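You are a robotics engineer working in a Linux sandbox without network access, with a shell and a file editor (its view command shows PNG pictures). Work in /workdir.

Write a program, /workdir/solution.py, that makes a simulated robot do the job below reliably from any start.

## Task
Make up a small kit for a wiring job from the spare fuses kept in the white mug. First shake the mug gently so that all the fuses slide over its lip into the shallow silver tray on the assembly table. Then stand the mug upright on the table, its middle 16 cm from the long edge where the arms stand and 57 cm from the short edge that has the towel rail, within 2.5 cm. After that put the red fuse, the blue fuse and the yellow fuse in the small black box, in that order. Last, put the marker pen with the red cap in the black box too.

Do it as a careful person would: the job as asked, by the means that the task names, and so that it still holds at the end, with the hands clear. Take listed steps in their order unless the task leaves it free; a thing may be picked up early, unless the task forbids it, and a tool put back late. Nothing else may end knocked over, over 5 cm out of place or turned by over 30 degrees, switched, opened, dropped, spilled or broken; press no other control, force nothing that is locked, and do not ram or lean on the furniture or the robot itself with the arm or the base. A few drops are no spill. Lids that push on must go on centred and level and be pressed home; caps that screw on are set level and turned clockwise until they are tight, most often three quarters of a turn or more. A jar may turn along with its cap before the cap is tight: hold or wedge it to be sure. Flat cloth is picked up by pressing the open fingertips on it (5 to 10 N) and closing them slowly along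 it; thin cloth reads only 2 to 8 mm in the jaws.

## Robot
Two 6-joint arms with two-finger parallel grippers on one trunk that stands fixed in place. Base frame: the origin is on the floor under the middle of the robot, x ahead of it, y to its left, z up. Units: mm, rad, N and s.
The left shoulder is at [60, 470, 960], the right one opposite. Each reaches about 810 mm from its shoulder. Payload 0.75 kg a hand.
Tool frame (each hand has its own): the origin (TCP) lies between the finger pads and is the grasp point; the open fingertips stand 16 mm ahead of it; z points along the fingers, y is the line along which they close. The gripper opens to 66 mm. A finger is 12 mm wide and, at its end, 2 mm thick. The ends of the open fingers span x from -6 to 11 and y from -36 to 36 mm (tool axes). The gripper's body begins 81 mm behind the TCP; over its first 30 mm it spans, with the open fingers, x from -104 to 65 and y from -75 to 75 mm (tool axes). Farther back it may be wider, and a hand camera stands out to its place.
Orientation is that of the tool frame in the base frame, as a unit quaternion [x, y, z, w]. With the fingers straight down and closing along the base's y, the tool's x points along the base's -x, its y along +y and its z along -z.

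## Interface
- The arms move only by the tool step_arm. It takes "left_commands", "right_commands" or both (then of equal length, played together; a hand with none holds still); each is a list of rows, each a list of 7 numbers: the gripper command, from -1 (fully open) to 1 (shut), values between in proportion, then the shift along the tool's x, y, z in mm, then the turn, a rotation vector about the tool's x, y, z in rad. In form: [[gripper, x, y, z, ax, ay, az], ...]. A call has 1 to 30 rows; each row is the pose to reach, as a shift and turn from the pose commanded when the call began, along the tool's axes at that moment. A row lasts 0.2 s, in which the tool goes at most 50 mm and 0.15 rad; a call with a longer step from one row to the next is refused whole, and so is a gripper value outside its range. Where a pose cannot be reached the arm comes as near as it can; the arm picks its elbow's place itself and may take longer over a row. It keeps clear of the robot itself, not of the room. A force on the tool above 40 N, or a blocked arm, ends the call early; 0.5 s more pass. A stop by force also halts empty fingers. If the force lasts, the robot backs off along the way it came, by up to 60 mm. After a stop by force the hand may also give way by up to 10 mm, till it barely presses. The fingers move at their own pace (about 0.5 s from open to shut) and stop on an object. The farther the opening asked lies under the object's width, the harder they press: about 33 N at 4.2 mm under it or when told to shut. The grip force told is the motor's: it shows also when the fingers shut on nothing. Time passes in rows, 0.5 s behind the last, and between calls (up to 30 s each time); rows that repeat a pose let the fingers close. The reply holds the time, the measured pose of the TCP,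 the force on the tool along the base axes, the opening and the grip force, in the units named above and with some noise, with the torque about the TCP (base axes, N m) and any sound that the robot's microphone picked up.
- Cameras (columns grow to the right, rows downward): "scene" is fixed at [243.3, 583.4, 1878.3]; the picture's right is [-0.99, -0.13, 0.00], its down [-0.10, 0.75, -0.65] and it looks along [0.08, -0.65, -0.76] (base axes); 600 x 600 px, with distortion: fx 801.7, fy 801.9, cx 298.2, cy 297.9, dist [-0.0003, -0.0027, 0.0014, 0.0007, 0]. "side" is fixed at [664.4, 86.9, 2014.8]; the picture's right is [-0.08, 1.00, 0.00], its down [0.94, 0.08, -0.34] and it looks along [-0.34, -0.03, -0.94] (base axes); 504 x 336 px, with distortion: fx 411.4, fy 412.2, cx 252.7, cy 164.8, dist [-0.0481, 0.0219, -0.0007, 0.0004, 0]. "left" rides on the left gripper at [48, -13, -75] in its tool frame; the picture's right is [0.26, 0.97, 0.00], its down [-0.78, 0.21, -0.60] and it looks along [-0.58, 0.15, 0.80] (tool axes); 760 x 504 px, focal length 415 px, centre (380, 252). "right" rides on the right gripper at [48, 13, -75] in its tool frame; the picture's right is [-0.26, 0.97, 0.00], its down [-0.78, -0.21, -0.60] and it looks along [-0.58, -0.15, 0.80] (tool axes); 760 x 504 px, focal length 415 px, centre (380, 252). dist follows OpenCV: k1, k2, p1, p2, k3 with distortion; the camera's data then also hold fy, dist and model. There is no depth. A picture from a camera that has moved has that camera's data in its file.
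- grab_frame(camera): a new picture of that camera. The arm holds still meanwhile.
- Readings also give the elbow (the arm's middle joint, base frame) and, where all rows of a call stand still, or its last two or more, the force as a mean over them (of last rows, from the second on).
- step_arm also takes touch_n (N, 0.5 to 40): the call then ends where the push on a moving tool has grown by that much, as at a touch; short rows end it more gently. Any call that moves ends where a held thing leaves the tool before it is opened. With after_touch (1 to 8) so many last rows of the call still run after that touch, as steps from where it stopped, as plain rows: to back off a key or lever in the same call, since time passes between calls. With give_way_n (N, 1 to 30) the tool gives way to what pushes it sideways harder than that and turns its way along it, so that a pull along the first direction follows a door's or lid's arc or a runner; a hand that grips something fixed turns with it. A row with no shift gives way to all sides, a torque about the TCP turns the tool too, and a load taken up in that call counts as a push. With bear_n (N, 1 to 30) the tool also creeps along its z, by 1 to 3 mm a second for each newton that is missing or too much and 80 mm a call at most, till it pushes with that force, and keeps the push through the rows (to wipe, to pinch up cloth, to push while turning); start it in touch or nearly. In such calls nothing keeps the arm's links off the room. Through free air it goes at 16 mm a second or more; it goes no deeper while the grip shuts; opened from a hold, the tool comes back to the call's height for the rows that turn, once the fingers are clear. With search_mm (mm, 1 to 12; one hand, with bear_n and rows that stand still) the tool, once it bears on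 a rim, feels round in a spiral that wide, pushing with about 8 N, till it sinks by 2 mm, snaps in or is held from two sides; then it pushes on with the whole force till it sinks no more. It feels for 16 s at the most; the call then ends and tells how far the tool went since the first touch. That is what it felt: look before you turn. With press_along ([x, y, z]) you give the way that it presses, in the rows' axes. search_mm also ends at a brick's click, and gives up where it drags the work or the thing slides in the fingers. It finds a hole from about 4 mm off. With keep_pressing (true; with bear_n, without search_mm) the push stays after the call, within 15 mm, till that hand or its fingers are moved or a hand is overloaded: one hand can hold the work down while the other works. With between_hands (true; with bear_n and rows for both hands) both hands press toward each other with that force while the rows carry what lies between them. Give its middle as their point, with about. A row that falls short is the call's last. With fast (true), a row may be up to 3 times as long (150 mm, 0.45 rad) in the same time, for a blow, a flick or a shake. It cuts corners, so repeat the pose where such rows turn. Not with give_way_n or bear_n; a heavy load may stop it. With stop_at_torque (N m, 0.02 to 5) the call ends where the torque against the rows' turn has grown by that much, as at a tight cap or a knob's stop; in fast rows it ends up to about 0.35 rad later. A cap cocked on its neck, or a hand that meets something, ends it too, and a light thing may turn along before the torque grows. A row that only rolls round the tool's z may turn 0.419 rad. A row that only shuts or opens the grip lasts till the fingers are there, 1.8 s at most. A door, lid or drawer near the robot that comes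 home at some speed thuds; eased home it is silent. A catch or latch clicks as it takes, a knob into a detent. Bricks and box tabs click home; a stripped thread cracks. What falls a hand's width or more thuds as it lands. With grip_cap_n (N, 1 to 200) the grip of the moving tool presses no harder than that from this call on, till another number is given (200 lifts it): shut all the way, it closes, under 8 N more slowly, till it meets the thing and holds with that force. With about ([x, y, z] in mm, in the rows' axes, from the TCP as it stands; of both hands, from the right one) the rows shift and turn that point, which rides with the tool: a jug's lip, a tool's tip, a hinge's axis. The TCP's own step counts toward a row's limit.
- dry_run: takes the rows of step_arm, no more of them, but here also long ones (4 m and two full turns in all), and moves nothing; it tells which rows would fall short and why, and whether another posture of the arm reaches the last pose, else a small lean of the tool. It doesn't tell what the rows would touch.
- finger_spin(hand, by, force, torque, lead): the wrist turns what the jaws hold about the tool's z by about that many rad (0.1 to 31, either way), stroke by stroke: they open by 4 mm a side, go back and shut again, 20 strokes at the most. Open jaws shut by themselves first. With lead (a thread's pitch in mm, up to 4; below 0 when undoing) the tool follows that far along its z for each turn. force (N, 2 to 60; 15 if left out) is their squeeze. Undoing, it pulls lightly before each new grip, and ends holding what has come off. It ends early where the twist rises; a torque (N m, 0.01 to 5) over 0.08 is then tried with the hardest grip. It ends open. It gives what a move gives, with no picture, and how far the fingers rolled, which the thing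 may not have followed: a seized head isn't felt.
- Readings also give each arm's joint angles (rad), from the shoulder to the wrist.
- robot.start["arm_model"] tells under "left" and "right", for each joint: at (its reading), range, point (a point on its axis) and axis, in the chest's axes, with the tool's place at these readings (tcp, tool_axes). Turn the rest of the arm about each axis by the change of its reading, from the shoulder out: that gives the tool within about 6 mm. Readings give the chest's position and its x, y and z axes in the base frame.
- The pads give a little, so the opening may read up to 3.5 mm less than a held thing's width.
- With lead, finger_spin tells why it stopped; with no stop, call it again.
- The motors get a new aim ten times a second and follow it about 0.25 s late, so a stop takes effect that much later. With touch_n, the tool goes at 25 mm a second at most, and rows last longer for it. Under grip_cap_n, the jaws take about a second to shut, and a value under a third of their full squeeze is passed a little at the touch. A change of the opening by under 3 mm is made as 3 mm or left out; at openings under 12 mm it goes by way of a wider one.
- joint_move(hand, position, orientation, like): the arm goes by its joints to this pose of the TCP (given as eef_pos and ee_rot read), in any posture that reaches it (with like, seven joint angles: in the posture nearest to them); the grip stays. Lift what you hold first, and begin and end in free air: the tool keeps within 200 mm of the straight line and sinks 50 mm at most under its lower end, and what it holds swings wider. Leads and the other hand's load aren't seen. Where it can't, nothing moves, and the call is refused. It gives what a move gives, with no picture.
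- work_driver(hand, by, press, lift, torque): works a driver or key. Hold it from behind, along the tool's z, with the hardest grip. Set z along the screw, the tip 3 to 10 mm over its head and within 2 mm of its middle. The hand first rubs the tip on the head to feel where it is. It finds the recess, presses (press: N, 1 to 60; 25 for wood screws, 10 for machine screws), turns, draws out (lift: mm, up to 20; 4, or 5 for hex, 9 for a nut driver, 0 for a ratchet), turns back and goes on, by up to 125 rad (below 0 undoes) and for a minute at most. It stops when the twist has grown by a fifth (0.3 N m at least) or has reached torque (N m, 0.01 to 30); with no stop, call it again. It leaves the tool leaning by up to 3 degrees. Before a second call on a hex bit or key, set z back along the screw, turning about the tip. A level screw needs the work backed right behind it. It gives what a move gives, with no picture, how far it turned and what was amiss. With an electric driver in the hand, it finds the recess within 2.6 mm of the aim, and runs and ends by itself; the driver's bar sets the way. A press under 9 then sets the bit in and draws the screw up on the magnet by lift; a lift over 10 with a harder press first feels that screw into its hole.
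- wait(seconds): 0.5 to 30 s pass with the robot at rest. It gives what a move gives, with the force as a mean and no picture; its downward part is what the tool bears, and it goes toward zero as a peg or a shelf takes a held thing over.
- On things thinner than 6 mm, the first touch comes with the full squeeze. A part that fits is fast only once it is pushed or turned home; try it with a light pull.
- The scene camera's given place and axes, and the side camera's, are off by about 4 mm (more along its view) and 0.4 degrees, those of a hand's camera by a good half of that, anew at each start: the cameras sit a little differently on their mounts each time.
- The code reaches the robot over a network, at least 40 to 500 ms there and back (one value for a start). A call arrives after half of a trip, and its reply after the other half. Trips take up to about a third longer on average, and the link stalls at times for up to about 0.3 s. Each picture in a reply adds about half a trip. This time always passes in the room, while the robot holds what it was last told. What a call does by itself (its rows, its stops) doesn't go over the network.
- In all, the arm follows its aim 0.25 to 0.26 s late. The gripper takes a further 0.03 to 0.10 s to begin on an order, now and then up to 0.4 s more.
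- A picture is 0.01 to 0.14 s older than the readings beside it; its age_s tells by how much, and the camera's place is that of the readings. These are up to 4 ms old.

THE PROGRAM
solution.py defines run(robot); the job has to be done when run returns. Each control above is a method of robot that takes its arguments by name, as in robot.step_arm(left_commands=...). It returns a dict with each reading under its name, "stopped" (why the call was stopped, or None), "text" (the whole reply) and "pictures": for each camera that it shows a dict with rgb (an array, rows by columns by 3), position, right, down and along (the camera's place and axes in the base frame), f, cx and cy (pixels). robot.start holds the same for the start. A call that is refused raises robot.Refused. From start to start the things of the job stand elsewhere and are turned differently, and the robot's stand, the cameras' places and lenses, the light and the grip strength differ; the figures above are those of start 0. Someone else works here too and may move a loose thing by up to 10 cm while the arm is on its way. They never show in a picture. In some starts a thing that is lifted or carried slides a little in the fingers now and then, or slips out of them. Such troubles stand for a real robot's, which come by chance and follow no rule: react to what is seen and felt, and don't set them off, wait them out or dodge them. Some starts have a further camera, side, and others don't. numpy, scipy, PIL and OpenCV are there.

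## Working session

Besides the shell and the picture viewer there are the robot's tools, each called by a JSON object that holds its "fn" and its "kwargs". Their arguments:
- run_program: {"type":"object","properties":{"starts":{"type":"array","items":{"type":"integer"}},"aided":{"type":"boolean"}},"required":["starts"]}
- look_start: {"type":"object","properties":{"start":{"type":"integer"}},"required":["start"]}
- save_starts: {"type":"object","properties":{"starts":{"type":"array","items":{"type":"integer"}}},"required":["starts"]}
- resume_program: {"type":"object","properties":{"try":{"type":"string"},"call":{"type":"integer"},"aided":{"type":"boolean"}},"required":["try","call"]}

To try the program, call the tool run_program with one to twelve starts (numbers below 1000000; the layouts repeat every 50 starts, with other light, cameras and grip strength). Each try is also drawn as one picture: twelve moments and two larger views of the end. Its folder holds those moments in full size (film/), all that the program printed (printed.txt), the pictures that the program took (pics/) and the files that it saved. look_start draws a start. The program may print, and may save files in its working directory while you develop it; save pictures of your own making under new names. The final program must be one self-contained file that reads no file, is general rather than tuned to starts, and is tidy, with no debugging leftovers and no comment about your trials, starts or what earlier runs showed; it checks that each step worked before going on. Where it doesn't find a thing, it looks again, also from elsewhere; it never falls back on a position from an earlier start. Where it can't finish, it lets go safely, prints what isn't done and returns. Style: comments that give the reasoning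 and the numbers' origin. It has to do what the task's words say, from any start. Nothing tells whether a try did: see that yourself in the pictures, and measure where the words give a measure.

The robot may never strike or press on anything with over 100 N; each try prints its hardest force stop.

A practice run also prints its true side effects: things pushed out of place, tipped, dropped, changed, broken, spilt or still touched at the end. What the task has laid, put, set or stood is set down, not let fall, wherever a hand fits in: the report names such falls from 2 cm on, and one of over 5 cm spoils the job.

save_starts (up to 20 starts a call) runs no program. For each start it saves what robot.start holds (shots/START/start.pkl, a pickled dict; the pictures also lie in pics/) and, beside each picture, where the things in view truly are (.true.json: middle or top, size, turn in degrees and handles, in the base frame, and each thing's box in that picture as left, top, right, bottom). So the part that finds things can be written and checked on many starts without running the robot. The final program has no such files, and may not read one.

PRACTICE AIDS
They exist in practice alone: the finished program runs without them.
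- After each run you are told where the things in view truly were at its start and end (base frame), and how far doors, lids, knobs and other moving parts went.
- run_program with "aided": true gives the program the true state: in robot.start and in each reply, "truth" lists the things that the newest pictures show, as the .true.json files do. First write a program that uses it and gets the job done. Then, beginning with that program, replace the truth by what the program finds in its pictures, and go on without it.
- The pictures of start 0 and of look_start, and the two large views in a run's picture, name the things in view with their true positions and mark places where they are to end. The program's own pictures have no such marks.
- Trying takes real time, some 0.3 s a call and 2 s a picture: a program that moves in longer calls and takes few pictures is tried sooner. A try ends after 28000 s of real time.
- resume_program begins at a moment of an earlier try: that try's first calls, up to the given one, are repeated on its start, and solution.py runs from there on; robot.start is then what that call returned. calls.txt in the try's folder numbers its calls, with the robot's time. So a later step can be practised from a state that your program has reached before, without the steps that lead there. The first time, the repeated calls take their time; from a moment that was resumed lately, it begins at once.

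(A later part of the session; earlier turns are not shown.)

```bash
cd /workdir && cat src/60_job.py
```

```text
# ----------------------------------------------------------------------------------- the job

FROM_LONG_EDGE, FROM_SHORT_EDGE = 160.0, 570.0
# True fits have a quality of about 0.8 and chance ones of 0.5. Less will do where a thing is expected.
SURE, FOUND, FAINT = 0.76, 0.64, 0.57
RISKY = 15.0    # the cost of a plan that all but touches something
# How far a hand's camera stands from a thing to find it, and how slanted it looks. The mug shows its
# handle best from aside; into the tray and the box one looks as steeply as the arm can.
SIGHTS = {"mug": (260, 43 * DEGREE), "tray": (260, 10 * DEGREE), "box": (260, 0), "pen": (250, 20 * DEGREE)}


class Job:
    """The right hand fills the box; the mug goes to the hand that can pour it more easily.

    Each step is written as one go that starts from whatever state it finds and returns True once it
    has seen its result; `persist` repeats it after a setback.
    """

    def __init__(self, robot):
        self.robot = robot
        self.left, self.right = self.arms = Arm(robot, "left"), Arm(robot, "right")
        self.things = {}           # the latest fit of everything that has been seen
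        self.setbacks = 0          # within the present step
        self.tried = []            # the ways in which that step has gone at a fuse
        self.mug_spot = None       # where the mug belongs, as the fixed camera sees it
        self.mug_goal = None       # the pose to set it down in, as the hand that holds it sees it
        self.stances = []          # those that it has gone through, to go back the same way
        self.tray_spot = 0 * UP    # where the tray belongs, once it is filled

    def persist(self, step, goes=30):
        self.setbacks, self.tried, troubled = 0, [], False
        for _ in range(goes):
            try:
                if troubled:
                    self.recover()
                troubled = False
                if step():
                    return True
            except (Setback, self.robot.Refused) as trouble:
                print("Setback:", trouble)
                self.setbacks, troubled = self.setbacks + 1, True
        return False

    def recover(self):
        """Takes stock of what each hand still holds, and gets it out from among things."""
        for arm in self.arms:
            arm.set_opening(arm.opening, arm.force)
            if arm.held and arm.width < 3:
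                place, axes = arm.load_pose()
                self.things[arm.held] = Fit(np.r_[place[:2], self.things[arm.held].place[2]], heading_of(axes[:, 0]))
                arm.held = None
            if not arm.held and arm.opening == 0 and arm.width > 2:
                arm.set_opening(arm.width + 10)
            stopped, arm.stopped = arm.stopped, False
            if stopped and arm.at[2] < 0.8:
                arm.fold()
            arm.withdraw()

    # Moving about

    def planner(self, arm, without=()):
        other = self.left if arm is self.right else self.right
        solids = hand_solids(other.place, other.axes)
        for name, fit in self.things.items():
            if name in PARTS and name not in (*without, arm.held, other.held):
                solids += solids_of(name, *pose_of(name, fit))
        return Planner(arm, solids, min(self.setbacks, 4))

    def grasp(self, arm, name, without=()):
        return self.planner(arm, [name, *without]).grasp(name, self.things[name])

    def travel(self, arm, place, axes):
        if length(place - arm.place) > 15 or length(rotvec(arm.axes.T @ axes)) > 0.1:
            arm.follow(self.planner(arm).route(place, axes), 20 if arm.held else 35)

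    def park(self, *arms):
        """In front of its shoulder and well over the table, a hand hides nothing from the fixed cameras."""
        for arm in arms:
            self.travel(arm, np.r_[300, arm.shoulder[1], TABLE + 240], tool_axes(0, np.pi / 2))

    def steer(self, arm, name, plan, stations):
        """Closes in on a planned pose at a thing, and returns that pose as corrected at each station."""
        place, axes = plan.place, rot(arm.tilt) @ plan.axes if name in LOOSE else plan.axes
        self.travel(arm, place + way_back(axes, plan.rise, stations[0] + 15), axes)
        if not arm.held:
            arm.set_opening(plan.opening)
        for station, doubt in zip(stations, (1, 0.4)):
            arm.way_out = place + way_back(axes, plan.rise, stations[0]), axes, plan.rise
            arm.line(place + way_back(axes, plan.rise, station), axes, 8)
            view, last = arm.look(), self.things[name]
            if arm.held == "pen":
                load = place + axes @ arm.grip[0], axes @ arm.grip[1]
                self.check_grip(arm, view)
                place, axes = arm.holding_at(*load)
            fit = refine(self.masked(view, name, arm.tilt), name, last, 9 * doubt, 6 * DEGREE * doubt,
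                         lift=1 + 4 * doubt, tilt=(5 if name in FUSES else 2.5) * DEGREE * doubt)
            if name in FUSES and doubt == 1 and fit.quality < 0.85:    # from so near, the true pose fits to 0.9
                fit = max(fit, find_fuse(view, name, self.room_at(last.place)) or fit, key=lambda fit: fit.score)
            moved = length(fit.place - last.place) > 5 + 25 * doubt
            if fit.seen < 0.2 and doubt < 1 and not moved:    # the fingers hide it by now
                break
            if moved or fit.quality < FAINT:
                raise Setback(f"the {name} isn't where it was")
            self.things[name], turn = fit, rotvec(pose_of(name, fit)[1] @ pose_of(name, last)[1].T)
            if name in LOOSE and length(turn) > 18 * DEGREE:
                raise Surprise(f"the {name} lies otherwise than it seemed")
            place, axes = fit.place + rot(turn * UP) @ (place - last.place), rot(turn * UP) @ axes
        return place, axes

    # Finding things

    def room_at(self, place):
        """The space that a fuse here lies in: the tray, the box or the table's near strip."""
        edge = self.things["edge"]
        rooms = [room_in(name, self.things[name]) for name in SIZES]
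        strip = Solid(edge.place + 130 * flat(edge.heading) + 50 * UP, (130, 1000, 50), axes=edge.axes)
        return next((room for room in rooms if gap(room, place) < 3), strip)

    def masked(self, view, name, tilt):
        """The view with all that may hide this thing covered. What is loose doesn't show the camera's
        tilt error, so the known `tilt` is taken out for it."""
        for arm in self.arms:
            if arm.held:
                view.cover(arm.place + arm.load_points() @ arm.axes.T)
        if name in LOOSE:
            view.level(tilt)
            for container in SIZES:
                hide_walls(view, container, self.things[container])
        if name in FUSES:
            view.paint_over(FUSES[name], self.things[name].place)
        return view

    def view_from(self, arm, target, distance, slant):
        plan = self.planner(arm).viewpoint(target, distance, slant)
        self.travel(arm, plan.place, plan.axes)
        if not arm.held and arm.opening < OPEN:
            arm.set_opening(OPEN)
        return arm.look()

    def fixed_view(self, camera):
        return View(self.robot.grab_frame(camera=camera)["pictures"][camera])

    def fixed_views(self):
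        self.park(*self.arms)
        return (self.fixed_view(camera) for camera in ("scene", "side") if camera in self.robot.start["pictures"])

    def sweep(self):
        """Views of the table's near strip from the hands, one after the other."""
        for arm, y in ((self.right, -350), (self.right, -150), (self.right, 50), (self.left, 250)):
            self.park(*(other for other in self.arms if other is not arm))
            yield self.view_from(arm, np.array([self.things["edge"].place[0] + 130, y, TABLE]), 380, 25 * DEGREE)

    def pick_out(self, view, name, around, spans, tilt=0 * UP):
        """Notes where a thing is within these spans in x and y, and tells whether it was there at all."""
        headings = np.arange(0, 180 if name in SIZES else 360, 20 if name == "mug" else 10) * DEGREE
        tries = grid(*(np.arange(*span, 8) for span in spans), [TABLE + 9 * (name == "pen")], headings) + [*around[:2], 0, 0]
        pixels = self.masked(view, name, tilt).pixels(tries[:, :3])
        tries = tries[((pixels > 0) & (pixels < view.open.shape[::-1])).all(axis=1)]
        if len(tries):
            fit = search(view, name, tries[:, :3], tries[:, 3])
            moved = fit.place - self.things.get(name, fit).place
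            if fit.quality > (FAINT if name in self.things and length(moved) < 25 else FOUND) and fit.seen > 0.3:
                if name == "tray" and length(moved) > 45:    # it belongs where someone else has left it
                    self.tray_spot = self.tray_spot + moved
                self.things[name] = fit
                return True
        return False

    def survey(self, *names):
        """Finds things anywhere on the near half of the table."""
        for view in chain(self.fixed_views(), self.sweep()):
            names = [name for name in names if not self.pick_out(view, name, self.things["edge"].place, ((0, 400), (-640, 500)))]
            if not names:
                return
        raise Setback(f"can't find the {names[0]}")

    def locate(self, arm, name):
        """Finds a thing with a hand's camera, and returns a view that has it in the middle. Someone may
        have moved it by 10 cm since it was last seen."""
        for _ in range(3):
            last = self.things[name]
            view = self.view_from(arm, last.place, *SIGHTS[name])
            if not self.pick_out(view, name, last.place, [(-128, 129)] * 2, arm.tilt):
                self.survey(name)
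            elif length(self.things[name].place - last.place) < 40:
                arm.tilt = arm.tilt if name in LOOSE else self.things[name].tilt
                return view
        raise Setback(f"can't get a good look at the {name}")

    def fuses_in(self, container):
        """The names of the fuses that show in the tray or the box; their fits are noted."""
        view, names = self.locate(self.right, container), []
        view.level(self.right.tilt)
        hide_walls(view, container, self.things[container])
        for name in FUSES:
            fuse = find_fuse(view, name, room_in(container, self.things[container]))
            if fuse and fuse.quality > FOUND:
                self.things[name] = fuse
                names.append(name)
        return names

    def check_grip(self, arm, view):
        """Measures how the mug or the pen sits in the fingers: it droops, and it may slide."""
        name, (place, axes) = arm.held, arm.load_pose()
        guess = fit_of(place, axes)
        if name == "mug":
            guess = guess._replace(place=arm.place + rot(-guess.tilt) @ (place - arm.place))
        fit = refine(view, name, guess, 5, 4 * DEGREE, 4, 12 * DEGREE)
        if fit.quality > 0.5 and (name == "mug" or length(np.cross(fit.place - place, axes[:, 0])) < 10):
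            arm.take_on(name, *(pose_of(name, fit) if name == "pen" else apparent_pose(arm.place, fit)))

    def get_bearings(self):
        """Finds the table's two edges and the things on it."""
        self.things["edge"] = edge = max(map(find_long_edge, self.fixed_views()), key=lambda fit: fit.quality)
        self.survey("mug", "tray", "box", "pen")
        # No fixed camera shows the corner with the towel rail well; it lies somewhat left of the left
        # shoulder. It is found from above, and measured from so near that the hand's errors hardly count.
        place = edge.place + self.left.shoulder[1] * flat(edge.heading + np.pi / 2)
        self.travel(self.left, place + (-25, (90, 190, 10)[self.setbacks % 3], 240), tool_axes(5 * DEGREE, np.pi / 2))
        tries = grid(range(-40, 41, 5), range(-20, 441, 5), [0], np.arange(-6, 7, 2) * DEGREE) + [*place, edge.heading]
        far = search(self.left.look(), "corner", tries[:, :3], tries[:, 3], tilt=1.5 * DEGREE)
        guess = Fit(np.r_[far.place[:2], TABLE], edge.heading)
        if far.quality < FOUND or abs((far.place - edge.place) @ flat(edge.heading)) > 30:    # as the rail's corner is
            raise Setback("can't find the table's corner")
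        self.travel(self.left, guess.place + (0, -30, 70), tool_axes(45 * DEGREE, np.pi / 2))
        corner, mug = refine(self.left.look(), "corner", guess, 15, 3 * DEGREE), self.things["mug"]
        if corner.quality < FOUND:
            raise Setback("the table's corner doesn't show from near")
        out, along = flat(edge.heading), flat(edge.heading + np.pi / 2)
        off = ((FROM_LONG_EDGE - (mug.place - edge.place) @ out) * out
               + ((corner.place - mug.place) @ along - FROM_SHORT_EDGE) * along)
        # The two cameras' errors alone come to as much as 24 mm, so less is no sign of the mug being off.
        self.mug_spot = mug.place + off * ramp(length(off), 24, 34)
        return True

    # The mug

    def mug_shift(self):
        """How far the mug has to move. Its handle doesn't show from afar when it is in front of the
        mug, so the heading that was last known stands."""
        heading = self.things["mug"].heading
        self.survey("mug", "tray")
        mug = self.things["mug"] = self.things["mug"]._replace(heading=heading)
        # Part of the 25 mm allowed may be spent on keeping clear of the tray.
        offsets = grid(range(-12, 13, 3), range(-12, 13, 3), [0])
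        tray = solids_of("tray", *pose_of("tray", self.things["tray"]))
        cost = crowding(tray, outline("mug"), self.mug_spot + offsets, np.eye(3), room=12) + (length(offsets) / 8) ** 2
        return self.mug_spot + offsets[cost.argmin()] - mug.place

    def mug_cost(self, arm, shift, to_pour):
        """How hard it would be for this arm to take the mug, to pour if asked, and to set it down."""
        mug, twin = self.things["mug"], copy(arm)
        planner = Planner(twin, self.planner(arm, ["mug"]).solids)
        plan = planner.handle(mug)
        twin.place, twin.axes, twin.width = plan.place, plan.axes, 10
        twin.take_on("mug", *pose_of("mug", mug))
        cost = plan.cost + planner.path_cost(twin.joints(plan.place + shift, plan.axes)[None, None], 0)[0] / 4
        return cost + (planner.pour(upright_stance(mug.place + shift, mug.heading), self.things["tray"])[1] if to_pour else 0)

    def take_mug(self, shift, to_pour=False):
        """Lifts the mug by its handle and holds it over its place, `shift` away. Returns the arm."""
        arm, stood = min(self.arms, key=lambda arm: self.mug_cost(arm, shift, to_pour)), self.things["mug"].place
        self.locate(arm, "mug")
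        plan = self.planner(arm, ["mug"]).handle(self.things["mug"])
        place, axes = self.steer(arm, "mug", plan, (80, 40))
        mug = self.things["mug"]
        if length(mug.place - stood) > 30:
            raise Setback("the mug has been moved")
        if arm.press(place, axes, -axes[:, 2]) > 10:
            raise Setback("a finger didn't get through the handle")
        arm.set_opening(0)
        if not 5 < arm.width < 18:    # the handle is 9 to 12 mm thick
            raise Setback("the fingers missed the handle")
        seen, leaning = apparent_pose(arm.place, mug)
        arm.take_on("mug", seen, leaning)
        self.mug_goal, self.stances = (seen + shift, leaning), [upright_stance(mug.place, mug.heading)]
        arm.way_out = None
        arm.line(arm.place + 60 * UP, axes, 6)
        self.check_grip(arm, arm.look())
        self.swing_mug(arm, upright_stance(mug.place + shift, mug.heading), 12)
        del self.stances[0]
        return arm

    def swing_mug(self, arm, stance, pace, **options):
        stances = np.linspace(self.stances[-1], stance, 25)[1:]
        arm.follow(arm.joints(*arm.holding_at(*mug_poses(stances))), pace, **options)
        self.stances.append(stance)

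    def set_mug_down(self, arm):
        """Swings the mug back by way of the stance that the shaking began from, and stands it up."""
        while len(self.stances) > 1:
            earlier = self.stances[:-1][:2]
            self.swing_mug(arm, earlier[-1], 12)
            self.stances = earlier
        self.check_grip(arm, arm.look())
        place, axes = arm.holding_at(*self.mug_goal)
        arm.line(place + 30 * UP, axes, 8)
        arm.way_out = place + 50 * UP, axes, 0
        if arm.press(place - 8 * UP, axes) > 27:
            self.mug_goal = self.mug_goal[0] + 8 * flat(heading_of(place - self.things["tray"].place)), self.mug_goal[1]
            raise Setback("something is in the mug's way")
        arm.set_opening(0, force=4, rows=6)    # a slack grip lets it settle on its foot
        self.things["mug"] = Fit(np.r_[arm.load_pose()[0][:2], TABLE], heading_of(self.mug_goal[1][:, 0]))
        arm.held, arm.way_out = None, (arm.place - 80 * axes[:, 2], axes, 0)
        arm.set_opening(34)    # the inner finger is then halfway between the handle and the wall
        arm.withdraw()

    def tray_stays(self, arm, first):
        """Whether the tray's edges still show as in the first view, where the arm doesn't hide them."""
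        view, first = self.fixed_view("scene"), copy(first)
        arm.hide_in(view)
        first.open = view.open
        (before, _), (now, _) = (one.quality(SHAPES["tray"], *pose_of("tray", self.things["tray"]), 1.5) for one in (first, view))
        return before - now < 0.22

    def pour(self):
        """Shakes the mug out over the tray, as long as that is seen to stay put, and sets it down."""
        for arm in self.arms:
            if arm.held:
                self.set_mug_down(arm)
        if "shaken" in self.tried:
            self.park(self.left)
            # A fuse that still doesn't show after a second shaking isn't in the mug either.
            if len(self.fuses_in("tray")) == len(FUSES) or self.tried.count("shaken") > 1:
                self.tray_spot = self.things["tray"].place
                return True
        shift, first = self.mug_shift(), self.fixed_view("scene")
        arm = self.take_mug(shift, to_pour=True)
        stances, _ = self.planner(arm).pour(self.stances[-1], self.things["tray"])
        self.swing_mug(arm, stances[0], 12)
        for stance in stances[1:]:
            if self.tried.count("alarm") < 3 and not self.tray_stays(arm, first):    # three in a row are false
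                self.tried.append("alarm")
                raise Setback("the tray seems to have been moved")
            self.swing_mug(arm, stance, 4, wobble=6 * flat(stance[2]))
        self.tried.append("shaken")
        return False

    def stand_mug(self):
        """Checks that the mug stands at its place, and stands it there if not."""
        for arm in self.arms:
            if arm.held:
                self.set_mug_down(arm)
        shift = self.mug_shift()
        if length(shift) > 12:
            self.take_mug(shift)
        return length(shift) <= 12

    # The box

    def take(self, arm, name, plan):
        """Lifts a fuse or the pen."""
        place, axes = self.steer(arm, name, plan, (70, 30))
        if arm.press(place - 2 * UP, axes) > 9:
            raise Setback(f"a finger landed beside the {name} on something else")
        arm.set_opening(0, force=25 if name == "pen" else 15, rows=6)
        # The pads give by up to 3.5 mm. With a wall or a second fuse in them, the width is none of the thing's own.
        if not any(-3.6 < arm.width - width < 2 for width in WIDTHS[name]) or arm.width > plan.opening - 2:
            raise Setback(f"the fingers didn't close on the {name} alone")
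        arm.take_on(name, *pose_of(name, self.things[name]))
        arm.withdraw()
        if arm.width < 3:
            raise Setback(f"the {name} slipped out")

    def put(self, arm, container):
        """Lays what the hand holds on the floor of the tray or the box."""
        name = arm.held
        if self.setbacks and self.tried[-1:] == ["put"]:
            self.locate(arm, container)
        self.tried.append("put")
        fit = self.things[container]
        plan = self.planner(arm).drop(container, fit, self.right.shoulder if container == "tray" else fit.place)
        rim = SIZES[container][2] - FLOOR
        place, axes = self.steer(arm, container, plan, (rim + 40, rim + 14))
        # The pen may come to rest on a fuse that stands on edge, and a fuse on two flat ones.
        if arm.press(place - 4 * UP, axes) > (32 if name == "pen" else 22):
            raise Setback(f"the {name} didn't get down into the {container}")
        self.things[name], arm.held = fit_of(*arm.load_pose()), None
        self.tried.append("let go")
        arm.set_opening(plan.opening)
        arm.withdraw()

    def draw_out(self, arm, name, plan, shift):
        """Draws a fuse away from the walls under the shut fingertips."""
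        place, axes = self.steer(arm, name, plan._replace(opening=44), (70, 35))    # shut, they would hide it
        arm.set_opening(0)
        height = np.ptp(outline(name) @ self.things[name].axes[2])
        short, free = arm.press(place - FUSE_BODY[2] * UP, axes), arm.trail()
        if short > height + 9:
            raise Setback(f"the fingertips didn't get down to the {name}")
        if short > 3:    # on the tray's floor they would drag the tray along
            arm.line(arm.place - 7 * UP, axes, 4)    # that presses with some 7 N
        arm.line(arm.place + shift, axes, 4)
        arm.line(arm.place + 2 * UP, axes, 4, trail=free)
        arm.way_out = arm.place + way_back(axes, RISE, 70), axes, RISE
        arm.withdraw()

    def slide_tray(self, wanted):
        """Slides the tray by its wall, as nearly by `wanted` as the things round it and the table's edge
        allow. Tells whether that gained anything."""
        arm, tray, edge = self.right, self.things["tray"], self.things["edge"]
        self.locate(arm, "pen")
        plan, staying = self.planner(arm).wall(tray, wanted), self.planner(arm, ["tray", *FUSES]).solids
        shifts = grid(range(-100, 101, 5), range(-100, 101, 5), [0])
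        cost = length(shifts - wanted) / 10 + strain(arm.joints(plan.place + shifts, plan.axes))
        cost += 100 * ((tray.place + shifts - edge.place) @ flat(edge.heading) < 100)    # half its diagonal
        for way in (shifts / 2, shifts):
            cost += crowding(staying, outline("tray"), tray.place + way, rot(tray.heading * UP), room=8)
            cost += crowding(staying, arm.points(plan.opening), plan.place + way, plan.axes, room=3)
        shift = shifts[cost.argmin()]
        if length(wanted - shift) > length(wanted) - 15 or plan.cost > RISKY:
            return False
        place, axes = self.steer(arm, "tray", plan, (70, 30))
        if arm.press(place, axes) > 8:
            raise Setback("a finger landed on the tray's rim")
        arm.set_opening(0, force=15, rows=6)
        if not 2 < arm.width < 6:
            raise Setback("the fingers missed the tray's wall")
        arm.line(arm.place + shift, arm.axes, 5)
        arm.way_out = arm.place + way_back(axes, plan.rise, 70), axes, plan.rise
        self.things["tray"] = tray._replace(place=tray.place + shift)
        arm.set_opening(plan.opening)
        arm.withdraw()
        return True

    def put_tray_back(self):
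        self.locate(self.right, "tray")
        off = self.tray_spot - self.things["tray"].place
        if length(off) > 25:
            self.slide_tray(off)
        return length(off) <= 25

    def fetch_fuse(self, name):
        """Looks for this fuse and goes at it, anew if a nearer look shows that it lies otherwise."""
        lying = self.fuses_in("tray")
        if name not in lying:
            top = max(lying, key=lambda other: self.things[other].place[2], default=None)
            if top and self.things[top].place[2] > self.things["tray"].place[2] + FLOOR + FUSE_BODY[2]:
                name = top    # it may lie under that one
            else:
                self.find_lost(name)
        self.park(self.left)
        for _ in range(3):
            try:
                return self.get_at(name, lying)
            except Surprise:
                for arm in self.arms:
                    arm.withdraw()
        raise Setback(f"can't make out how the {name} lies")

    def get_at(self, name, lying):
        """Takes this fuse; or, if it lies badly, does what makes it easiest to take next time."""
        fit, ways = self.things[name], []
        covered = [other for other in lying if 3 < (self.things[other].place - fit.place)[2]
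                   and length((self.things[other].place - fit.place)[:2]) < 25]
        nearer = (self.right.shoulder - fit.place) * (1, 1, 0)
        for arm, detour in ((self.right, 0), (self.left, 6)):
            plan = self.grasp(arm, name)
            ways.append((plan.cost + detour + 10 * len(covered), "take", arm, name, plan))
            if name not in lying or (ways[0][0] < 6 and not self.tried):
                continue
            # Beyond 660 mm the hand has to lean so far that the walls are in its way.
            if arm is self.right and length(nearer) > 660 and self.slide_tray(100 * nearer / length(nearer)):
                return
            for other in set(lying) - {name}:
                if length(self.things[other].place - fit.place) < 60:
                    plan = self.grasp(arm, other)
                    ways.append((plan.cost + self.grasp(self.right, name, [other]).cost + detour + 4, "take", arm, other, plan))
            shift = 30 * flat(heading_of(self.things["tray"].place - fit.place))
            plan = self.planner(arm, [name]).fingertip(fit, shift)
            ways.append((plan.cost + detour + 9, "draw", arm, name, plan, shift))
        ways = [way for way in ways if way[4].cost < 2 * RISKY]
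        if not ways:
            raise Setback(f"there is no safe way to get at the {name}")
        _, action, arm, *details = way = min(ways, key=lambda way: way[0] + 4 * self.tried.count(way[1:4]))
        self.tried.append(way[1:4])
        self.park(*(other for other in self.arms if other is not arm))
        (self.take if action == "take" else self.draw_out)(arm, *details)

    def find_lost(self, name):
        """Looks for a fuse on the table: first where it was last known, then all along. Other things
        there have its colour too, so only a good fit counts."""
        last = self.things.get(name, self.things["tray"])
        for view in chain([self.view_from(self.right, last.place, 300, 20 * DEGREE)], self.sweep()):
            for other in ("pen", "box"):
                place, axes = pose_of(other, self.things[other])
                view.cover(place + outline(other) @ axes.T, 12)
            fit = find_fuse(view, name, self.room_at(self.things["edge"].place))
            if fit and fit.quality > SURE:
                self.things[name] = fit
                return
        raise Setback(f"can't find the {name}")

    def box_up(self, name):
        """Puts a fuse or the pen in the box, or checks that it is there."""
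        for arm in self.arms:
            if arm.held:
                self.put(arm, "box" if arm is self.right and arm.held == name else "tray")
                return False
        self.park(self.left)
        boxed = self.fuses_in("box")
        if name in boxed:
            if self.tried:
                return True
            self.tried.append("again")    # it came along with an earlier one, so it goes in once more, in its turn
        elif name in FUSES:
            self.fetch_fuse(name)
            return False
        else:
            self.locate(self.right, name)
            box, (place, axes) = self.things["box"], pose_of(name, self.things[name])
            ends = place + np.outer((-1, 1), axes[:, 0]) * PEN_SIZE[0] / 2
            # With an end on the rim, the pen would be 9 mm higher than that.
            if gap(room_in("box", box), ends).max() < 6 and ends[:, 2].max() < box.place[2] + BOX_SIZE[2] + 2:
                return True
        self.take(self.right, name, self.grasp(self.right, name))
        return False

    def clear_away(self):
        """Sets down whatever is still held, and takes both hands back."""
        self.recover()
        for arm in self.arms:
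            if arm.held == "mug":
                self.set_mug_down(arm)
            elif arm.held:
                arm.press(np.r_[arm.place[:2], TABLE], arm.axes)
                arm.held, arm.way_out = None, (arm.place + 80 * UP, arm.axes, 0)
                arm.set_opening(arm.width + 10)
                arm.withdraw()
        self.park(*self.arms)
        return True


def run(robot):
    job = Job(robot)
    steps = [("find the table's edges and the things", job.get_bearings),
             ("shake the fuses into the tray", job.pour),
             ("stand the mug at its place", job.stand_mug),
             *[(f"put the {name} in the box", partial(job.box_up, name)) for name in FUSES],
             ("leave the tray at its place", job.put_tray_back),
             ("put the pen in the box", partial(job.box_up, "pen")),
             ("check that the mug still stands at its place", job.stand_mug)]
    while steps and job.persist(steps[0][1]):
        steps.pop(0)
    job.persist(job.clear_away, goes=3)
    print("Not done: " + "; ".join(what for what, _ in steps) if steps else "All done.")
```

```bash
cd /workdir && cat src/00_head.py src/40_arm.py
```

```text
"""Makes up a fuse kit: pours the fuses from the mug into the tray, stands the mug at its place,
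and puts the red, the blue and the yellow fuse and then the marker pen into the black box.

Things are found by matching their outlines in the pictures: roughly with the fixed cameras, and
exactly with the camera of the hand that is about to touch them. A hand's readings are some
millimetres and degrees off, but its camera is off with it, so every last approach is steered by
that camera. Poses and paths are chosen against a simple model of the hand and of the things.

Units are mm, rad and N, in the base frame. A pose is a pair of a place and a matrix whose columns
are the axes. The sizes of the things and of the fingers were measured in calibrated pictures.
"""
from collections import namedtuple
from copy import copy
from functools import partial
from itertools import chain

import cv2
import numpy as np
from scipy.spatial.transform import Rotation


# ---------------------------------------------------------------------------------- the arms

UPPER_ARM, FOREARM, HAND = 305.9, 300.0, 200.0    # shoulder to elbow to wrist to TCP, from arm_model
OPEN = 66.0


class Setback(Exception):
    """A step went wrong in a way that another go may mend."""


class Surprise(Setback):
    """From near, a thing turned out to lie otherwise than was planned for."""


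def strain(joints):
    """Cost of postures. The hard limits lie a little inside the joints' ranges, clear of the straight
    wrist, and clear of the straight elbow, where friction reads as a large force."""
    _, shoulder, elbow, roll, wrist, spin = np.moveaxis(joints, -1, 0)
    cost = 0
    for angle, easy, hard in ((elbow, 0.9, 0.5), (elbow, 2.2, 2.6), (shoulder, -0.4, -0.8), (shoulder, 1.15, 1.3),
                              (abs(roll), 1.6, 2.7), (wrist, 0.6, 0.3), (wrist, 2.0, 2.16), (abs(spin), 2.2, 2.95)):
        share = np.maximum((angle - easy) / (hard - easy), 0)
        cost = cost + 3 * np.minimum(share, 1) ** 2 + 100 * (share > 1) * share
    return cost


def lead(joints, sense):
    """How far each joint's aim has to be ahead of it to drive it in this sense, as measured by moving
    the joints to and fro. The shoulder's friction and its sag both grow with the wrist's reach."""
    reach = UPPER_ARM * np.sin(joints[1]) + FOREARM * np.sin(joints[1] + joints[2])
    return (sense * [2, 0.038 * reach, 7, 3, 3, 2] - [0, 0.08 * reach, 0, 0, 0, 0]) / 1000


class Arm:
    """One arm with its gripper and camera."""

    def __init__(self, robot, side):
        self.robot, self.side = robot, side
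        self.shoulder = np.add(robot.start["chest position"], [60, 470 if side == "left" else -470, 0])
        self.read(robot.start)
        self.aim, self.opening, self.force = self.at, OPEN, 200
        self.way_out = None                  # what `withdraw` needs while the fingers are among things
        self.stopped = False                 # whether the last move ended early
        self.sense = np.zeros(6)             # in which each joint was last driven
        self.held, self.grip = None, None    # the name of what is held and its pose in the tool frame
        picture = robot.start["pictures"][side]
        self.eye = self.axes.T @ (picture["position"] - self.place)
        self.eye_axes = np.array([picture["right"], picture["down"], picture["along"]]) @ self.axes
        self.housing = self.eye + grid((-8, 0, 8), (-8, 8), (-1, -9, -17)) @ self.eye_axes    # of the camera
        self.mount_errors = []
        self.tilt = 0 * UP                   # by which the hand's readings last made standing things lean

    def read(self, reply):
        self.place = np.array(reply[self.side + "_eef_pos"], float)
        self.axes = Rotation.from_quat(reply[self.side + "_ee_rot"]).as_matrix()
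        self.width, self.elbow = reply[self.side + "_width"], np.array(reply[self.side + "_elbow"], float)
        self.at = self.joints(self.place, self.axes)

    def joints(self, places, axes):
        """Waist, shoulder, elbow, forearm roll, wrist pitch and tool roll for poses, elbow up."""
        wrist = places - HAND * axes[..., 2] - self.shoulder
        cosine = (length(wrist) ** 2 - UPPER_ARM ** 2 - FOREARM ** 2) / (2 * UPPER_ARM * FOREARM)
        waist, elbow = heading_of(wrist), np.arccos(np.clip(cosine, -1, 1))
        shoulder = (np.arctan2(length(wrist[..., :2]), wrist[..., 2])
                    - np.arctan2(FOREARM * np.sin(elbow), UPPER_ARM + FOREARM * np.cos(elbow)))
        rest = np.swapaxes(tool_axes(waist, shoulder + elbow - np.pi / 2), -1, -2) @ axes
        return np.stack([waist, shoulder, elbow, heading_of(rest[..., 2]), np.arccos(np.clip(rest[..., 2, 2], -1, 1)),
                         np.arctan2(rest[..., 2, 1], -rest[..., 2, 0])], axis=-1)

    def poses(self, joints):
        waist, shoulder, elbow, roll, wrist, spin = np.moveaxis(joints, -1, 0)
        upper, fore = (tool_axes(waist, angle - np.pi / 2) for angle in (shoulder, shoulder + elbow))
        axes = fore @ tool_axes(roll, wrist - np.pi / 2) @ rot(np.multiply.outer(spin, UP))
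        return self.shoulder + UPPER_ARM * upper[..., 2] + FOREARM * fore[..., 2] + HAND * axes[..., 2], axes

    def load_points(self):
        return self.grip[0] + outline(self.held) @ self.grip[1].T if self.held else np.zeros((0, 3))

    def points(self, opening, spare=0):
        """The hand with its camera and what it holds (tool frame)."""
        return np.vstack([hand_points(opening, spare), self.housing, self.load_points()])

    def hide_in(self, view):
        """Covers the forearm, the hand and what it holds in another camera's view."""
        hand, link = self.points(self.width), 28 * grid((-1, 1), (-1, 1), (-1, 1))
        for part in (hand[hand[:, 2] > -60], hand[hand[:, 2] < -50]):
            view.cover(self.place + part @ self.axes.T, 8)
        view.cover(np.vstack([self.elbow + link, self.place - HAND * self.axes[:, 2] + link]), 8)

    def load_pose(self):
        return self.place + self.axes @ self.grip[0], self.axes @ self.grip[1]

    def take_on(self, name, place, axes):
        """Notes that the thing at this pose now moves with the hand."""
        self.held, self.grip = name, ((place - self.place) @ self.axes, self.axes.T @ axes)

    def holding_at(self, places, axes):
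        """Tool poses that bring the held thing to these poses."""
        axes = axes @ self.grip[1].T
        return places - turned(axes, self.grip[0]), axes

    def send(self, aims, wobble=0 * UP, **options):
        """Plays these joint aims as rows, every other one shifted by `wobble` either way."""
        for first in range(0, len(aims), 30):
            part = aims[first:first + 30]
            (origin, frame), (places, axes) = self.poses(self.aim), self.poses(part)
            places[:-1] += np.outer((-1) ** np.arange(len(part) - 1), wobble)
            rows = np.c_[np.full(len(part), 1 - 2 * self.opening / OPEN), (places - origin) @ frame, rotvec(frame.T @ axes)]
            reply = self.robot.step_arm(**{self.side + "_commands": rows.tolist()}, **options)
            self.read(reply)
            self.aim = part[-1]
            # A stop leaves the aim where the arm is; so does a row that falls short, without a word.
            sagged, _ = self.poses(self.aim - lead(self.at, np.zeros(6)))
            if reply["stopped"] or length(self.place - sagged) > 50:
                self.aim, self.sense, self.stopped = self.at, np.zeros(6), True
                raise Setback(f"the {self.side} arm was stopped: {reply['stopped'] or 'out of reach'}")

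    def trail(self):
        """The soft joints trail their aims; this is the part of it that `lead` doesn't explain."""
        return self.aim - self.at - lead(self.at, self.sense)

    def follow(self, path, pace, trail=None, **options):
        """Runs through joint angles at `pace` mm a row; slower where the elbow is nearly straight.
        The aims allow for the present trail, unless another is given."""
        aims, wanted, trail = [self.aim], self.at, self.trail() if trail is None else trail
        for joints in path:
            moves = abs(joints - wanted) > 0.002    # about 1 mm at the tool
            wanted, self.sense = np.where(moves, joints, wanted), np.where(moves, np.sign(joints - wanted), self.sense)
            aims.append(wanted + lead(wanted, self.sense) + trail)
        places, axes = self.poses(np.array(aims))
        shifts, turns = length(np.diff(places, axis=0)), length(rotvec(np.swapaxes(axes[:-1], 1, 2) @ axes[1:]))
        stretches = abs(np.diff(1 / np.maximum(np.array(aims)[:, 2], 0.2)))
        rows = np.r_[0, np.cumsum(np.max([shifts / pace, turns / min(pace / 120, 0.13), stretches / 0.09], axis=0) + 1e-6)]
        steps = np.linspace(0, rows[-1], int(rows[-1]) + 2)[1:]
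        self.send(np.array([[np.interp(step, rows, column) for column in np.transpose(aims)]
                            for step in [*steps, steps[-1]]]), **options)

    def line(self, place, axes, pace=12.0, **options):
        """Goes straight to a pose, as far as that can be reached."""
        turn = rotvec(self.axes.T @ axes)
        shares = np.linspace(0, 1, int(max(length(place - self.place) / 3, length(turn) / 0.03)) + 2)[1:, None]
        path = self.joints(self.place + shares * (place - self.place), self.axes @ rot(shares * turn))
        if path[:, 2].min() < min(0.3, self.at[2] - 0.05):
            raise Setback(f"the {self.side} arm can't reach that far")
        self.follow(path, pace, **options)

    def press(self, place, axes, back=UP):
        """Advances to a pose from the direction `back` until something is in the way, eases off
        there, and returns how far short it stayed.

        The force reading is mostly friction, so a touch is told by the tool staying behind. The arm
        gives by 1 to 2 N a mm, and stages of 7 mm keep a touch light.
        """
        distance, free = (self.place - place) @ back, self.trail()
        for left in np.linspace(distance, 0, int(abs(distance) / 7) + 2)[1:]:
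            self.line(place + left * back, axes, 4)
            behind = (self.place - place) @ back - left
            if behind > 3.5 and not self.nudge(-back):
                break
            if behind < 1.5:
                free = self.trail()
        short = (self.place - place) @ back
        if behind > 1.5:
            self.line(self.place + 1.5 * back, self.axes, 4, trail=free)
        return short

    def nudge(self, way):
        """Moves the aim on twice by 2.5 mm, and tells whether the tool followed."""
        start = self.place
        for _ in range(2):
            self.line(self.place + 2.5 * way, self.axes, 4)
            if (self.place - start) @ way > 1.2:
                return True
        return False

    def withdraw(self):
        """Goes back out the way it came in, the first part of it straight up."""
        if self.way_out:
            (place, axes, rise), self.way_out = self.way_out, None
            if min(rise, place[2] - self.place[2]) > 10:
                self.line(self.place + min(rise, place[2] - self.place[2]) * UP, self.axes, 6)
            self.line(place, axes, 8)

    def fold(self):
        """Bends a nearly straight arm. Friction reads as the largest force where shoulder and elbow
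        turn against each other, so they take turns: up by the one, then in by the other."""
        self.way_out, upright = None, self.axes
        for turns in ((-0.2, -0.005), (0.005, 0.25)):
            place, axes = self.poses(self.at + [0, *turns, 0, 0, 0])
            self.follow([self.joints(place + HAND * (upright - axes)[:, 2], upright)], 8)

    def set_opening(self, opening, force=200, rows=4):
        self.opening, self.force = min(opening, OPEN), force
        self.send(np.tile(self.aim, (rows, 1)), grip_cap_n=force)

    def look(self):
        """A new view from the hand's camera. The open fingers in it show how the camera is mounted."""
        picture = self.robot.grab_frame(camera=self.side)["pictures"][self.side]
        if self.width > 40 and not self.held and len(self.mount_errors) < 4:
            self.mount_errors.append(mount_error(picture, self.place, self.axes, self.width))
        error = max(self.mount_errors, key=lambda found: found[1], default=[0 * UP])[0]
        return View({**picture, "position": picture["position"] - self.axes @ error}, (self.place, self.axes, self.width))
```

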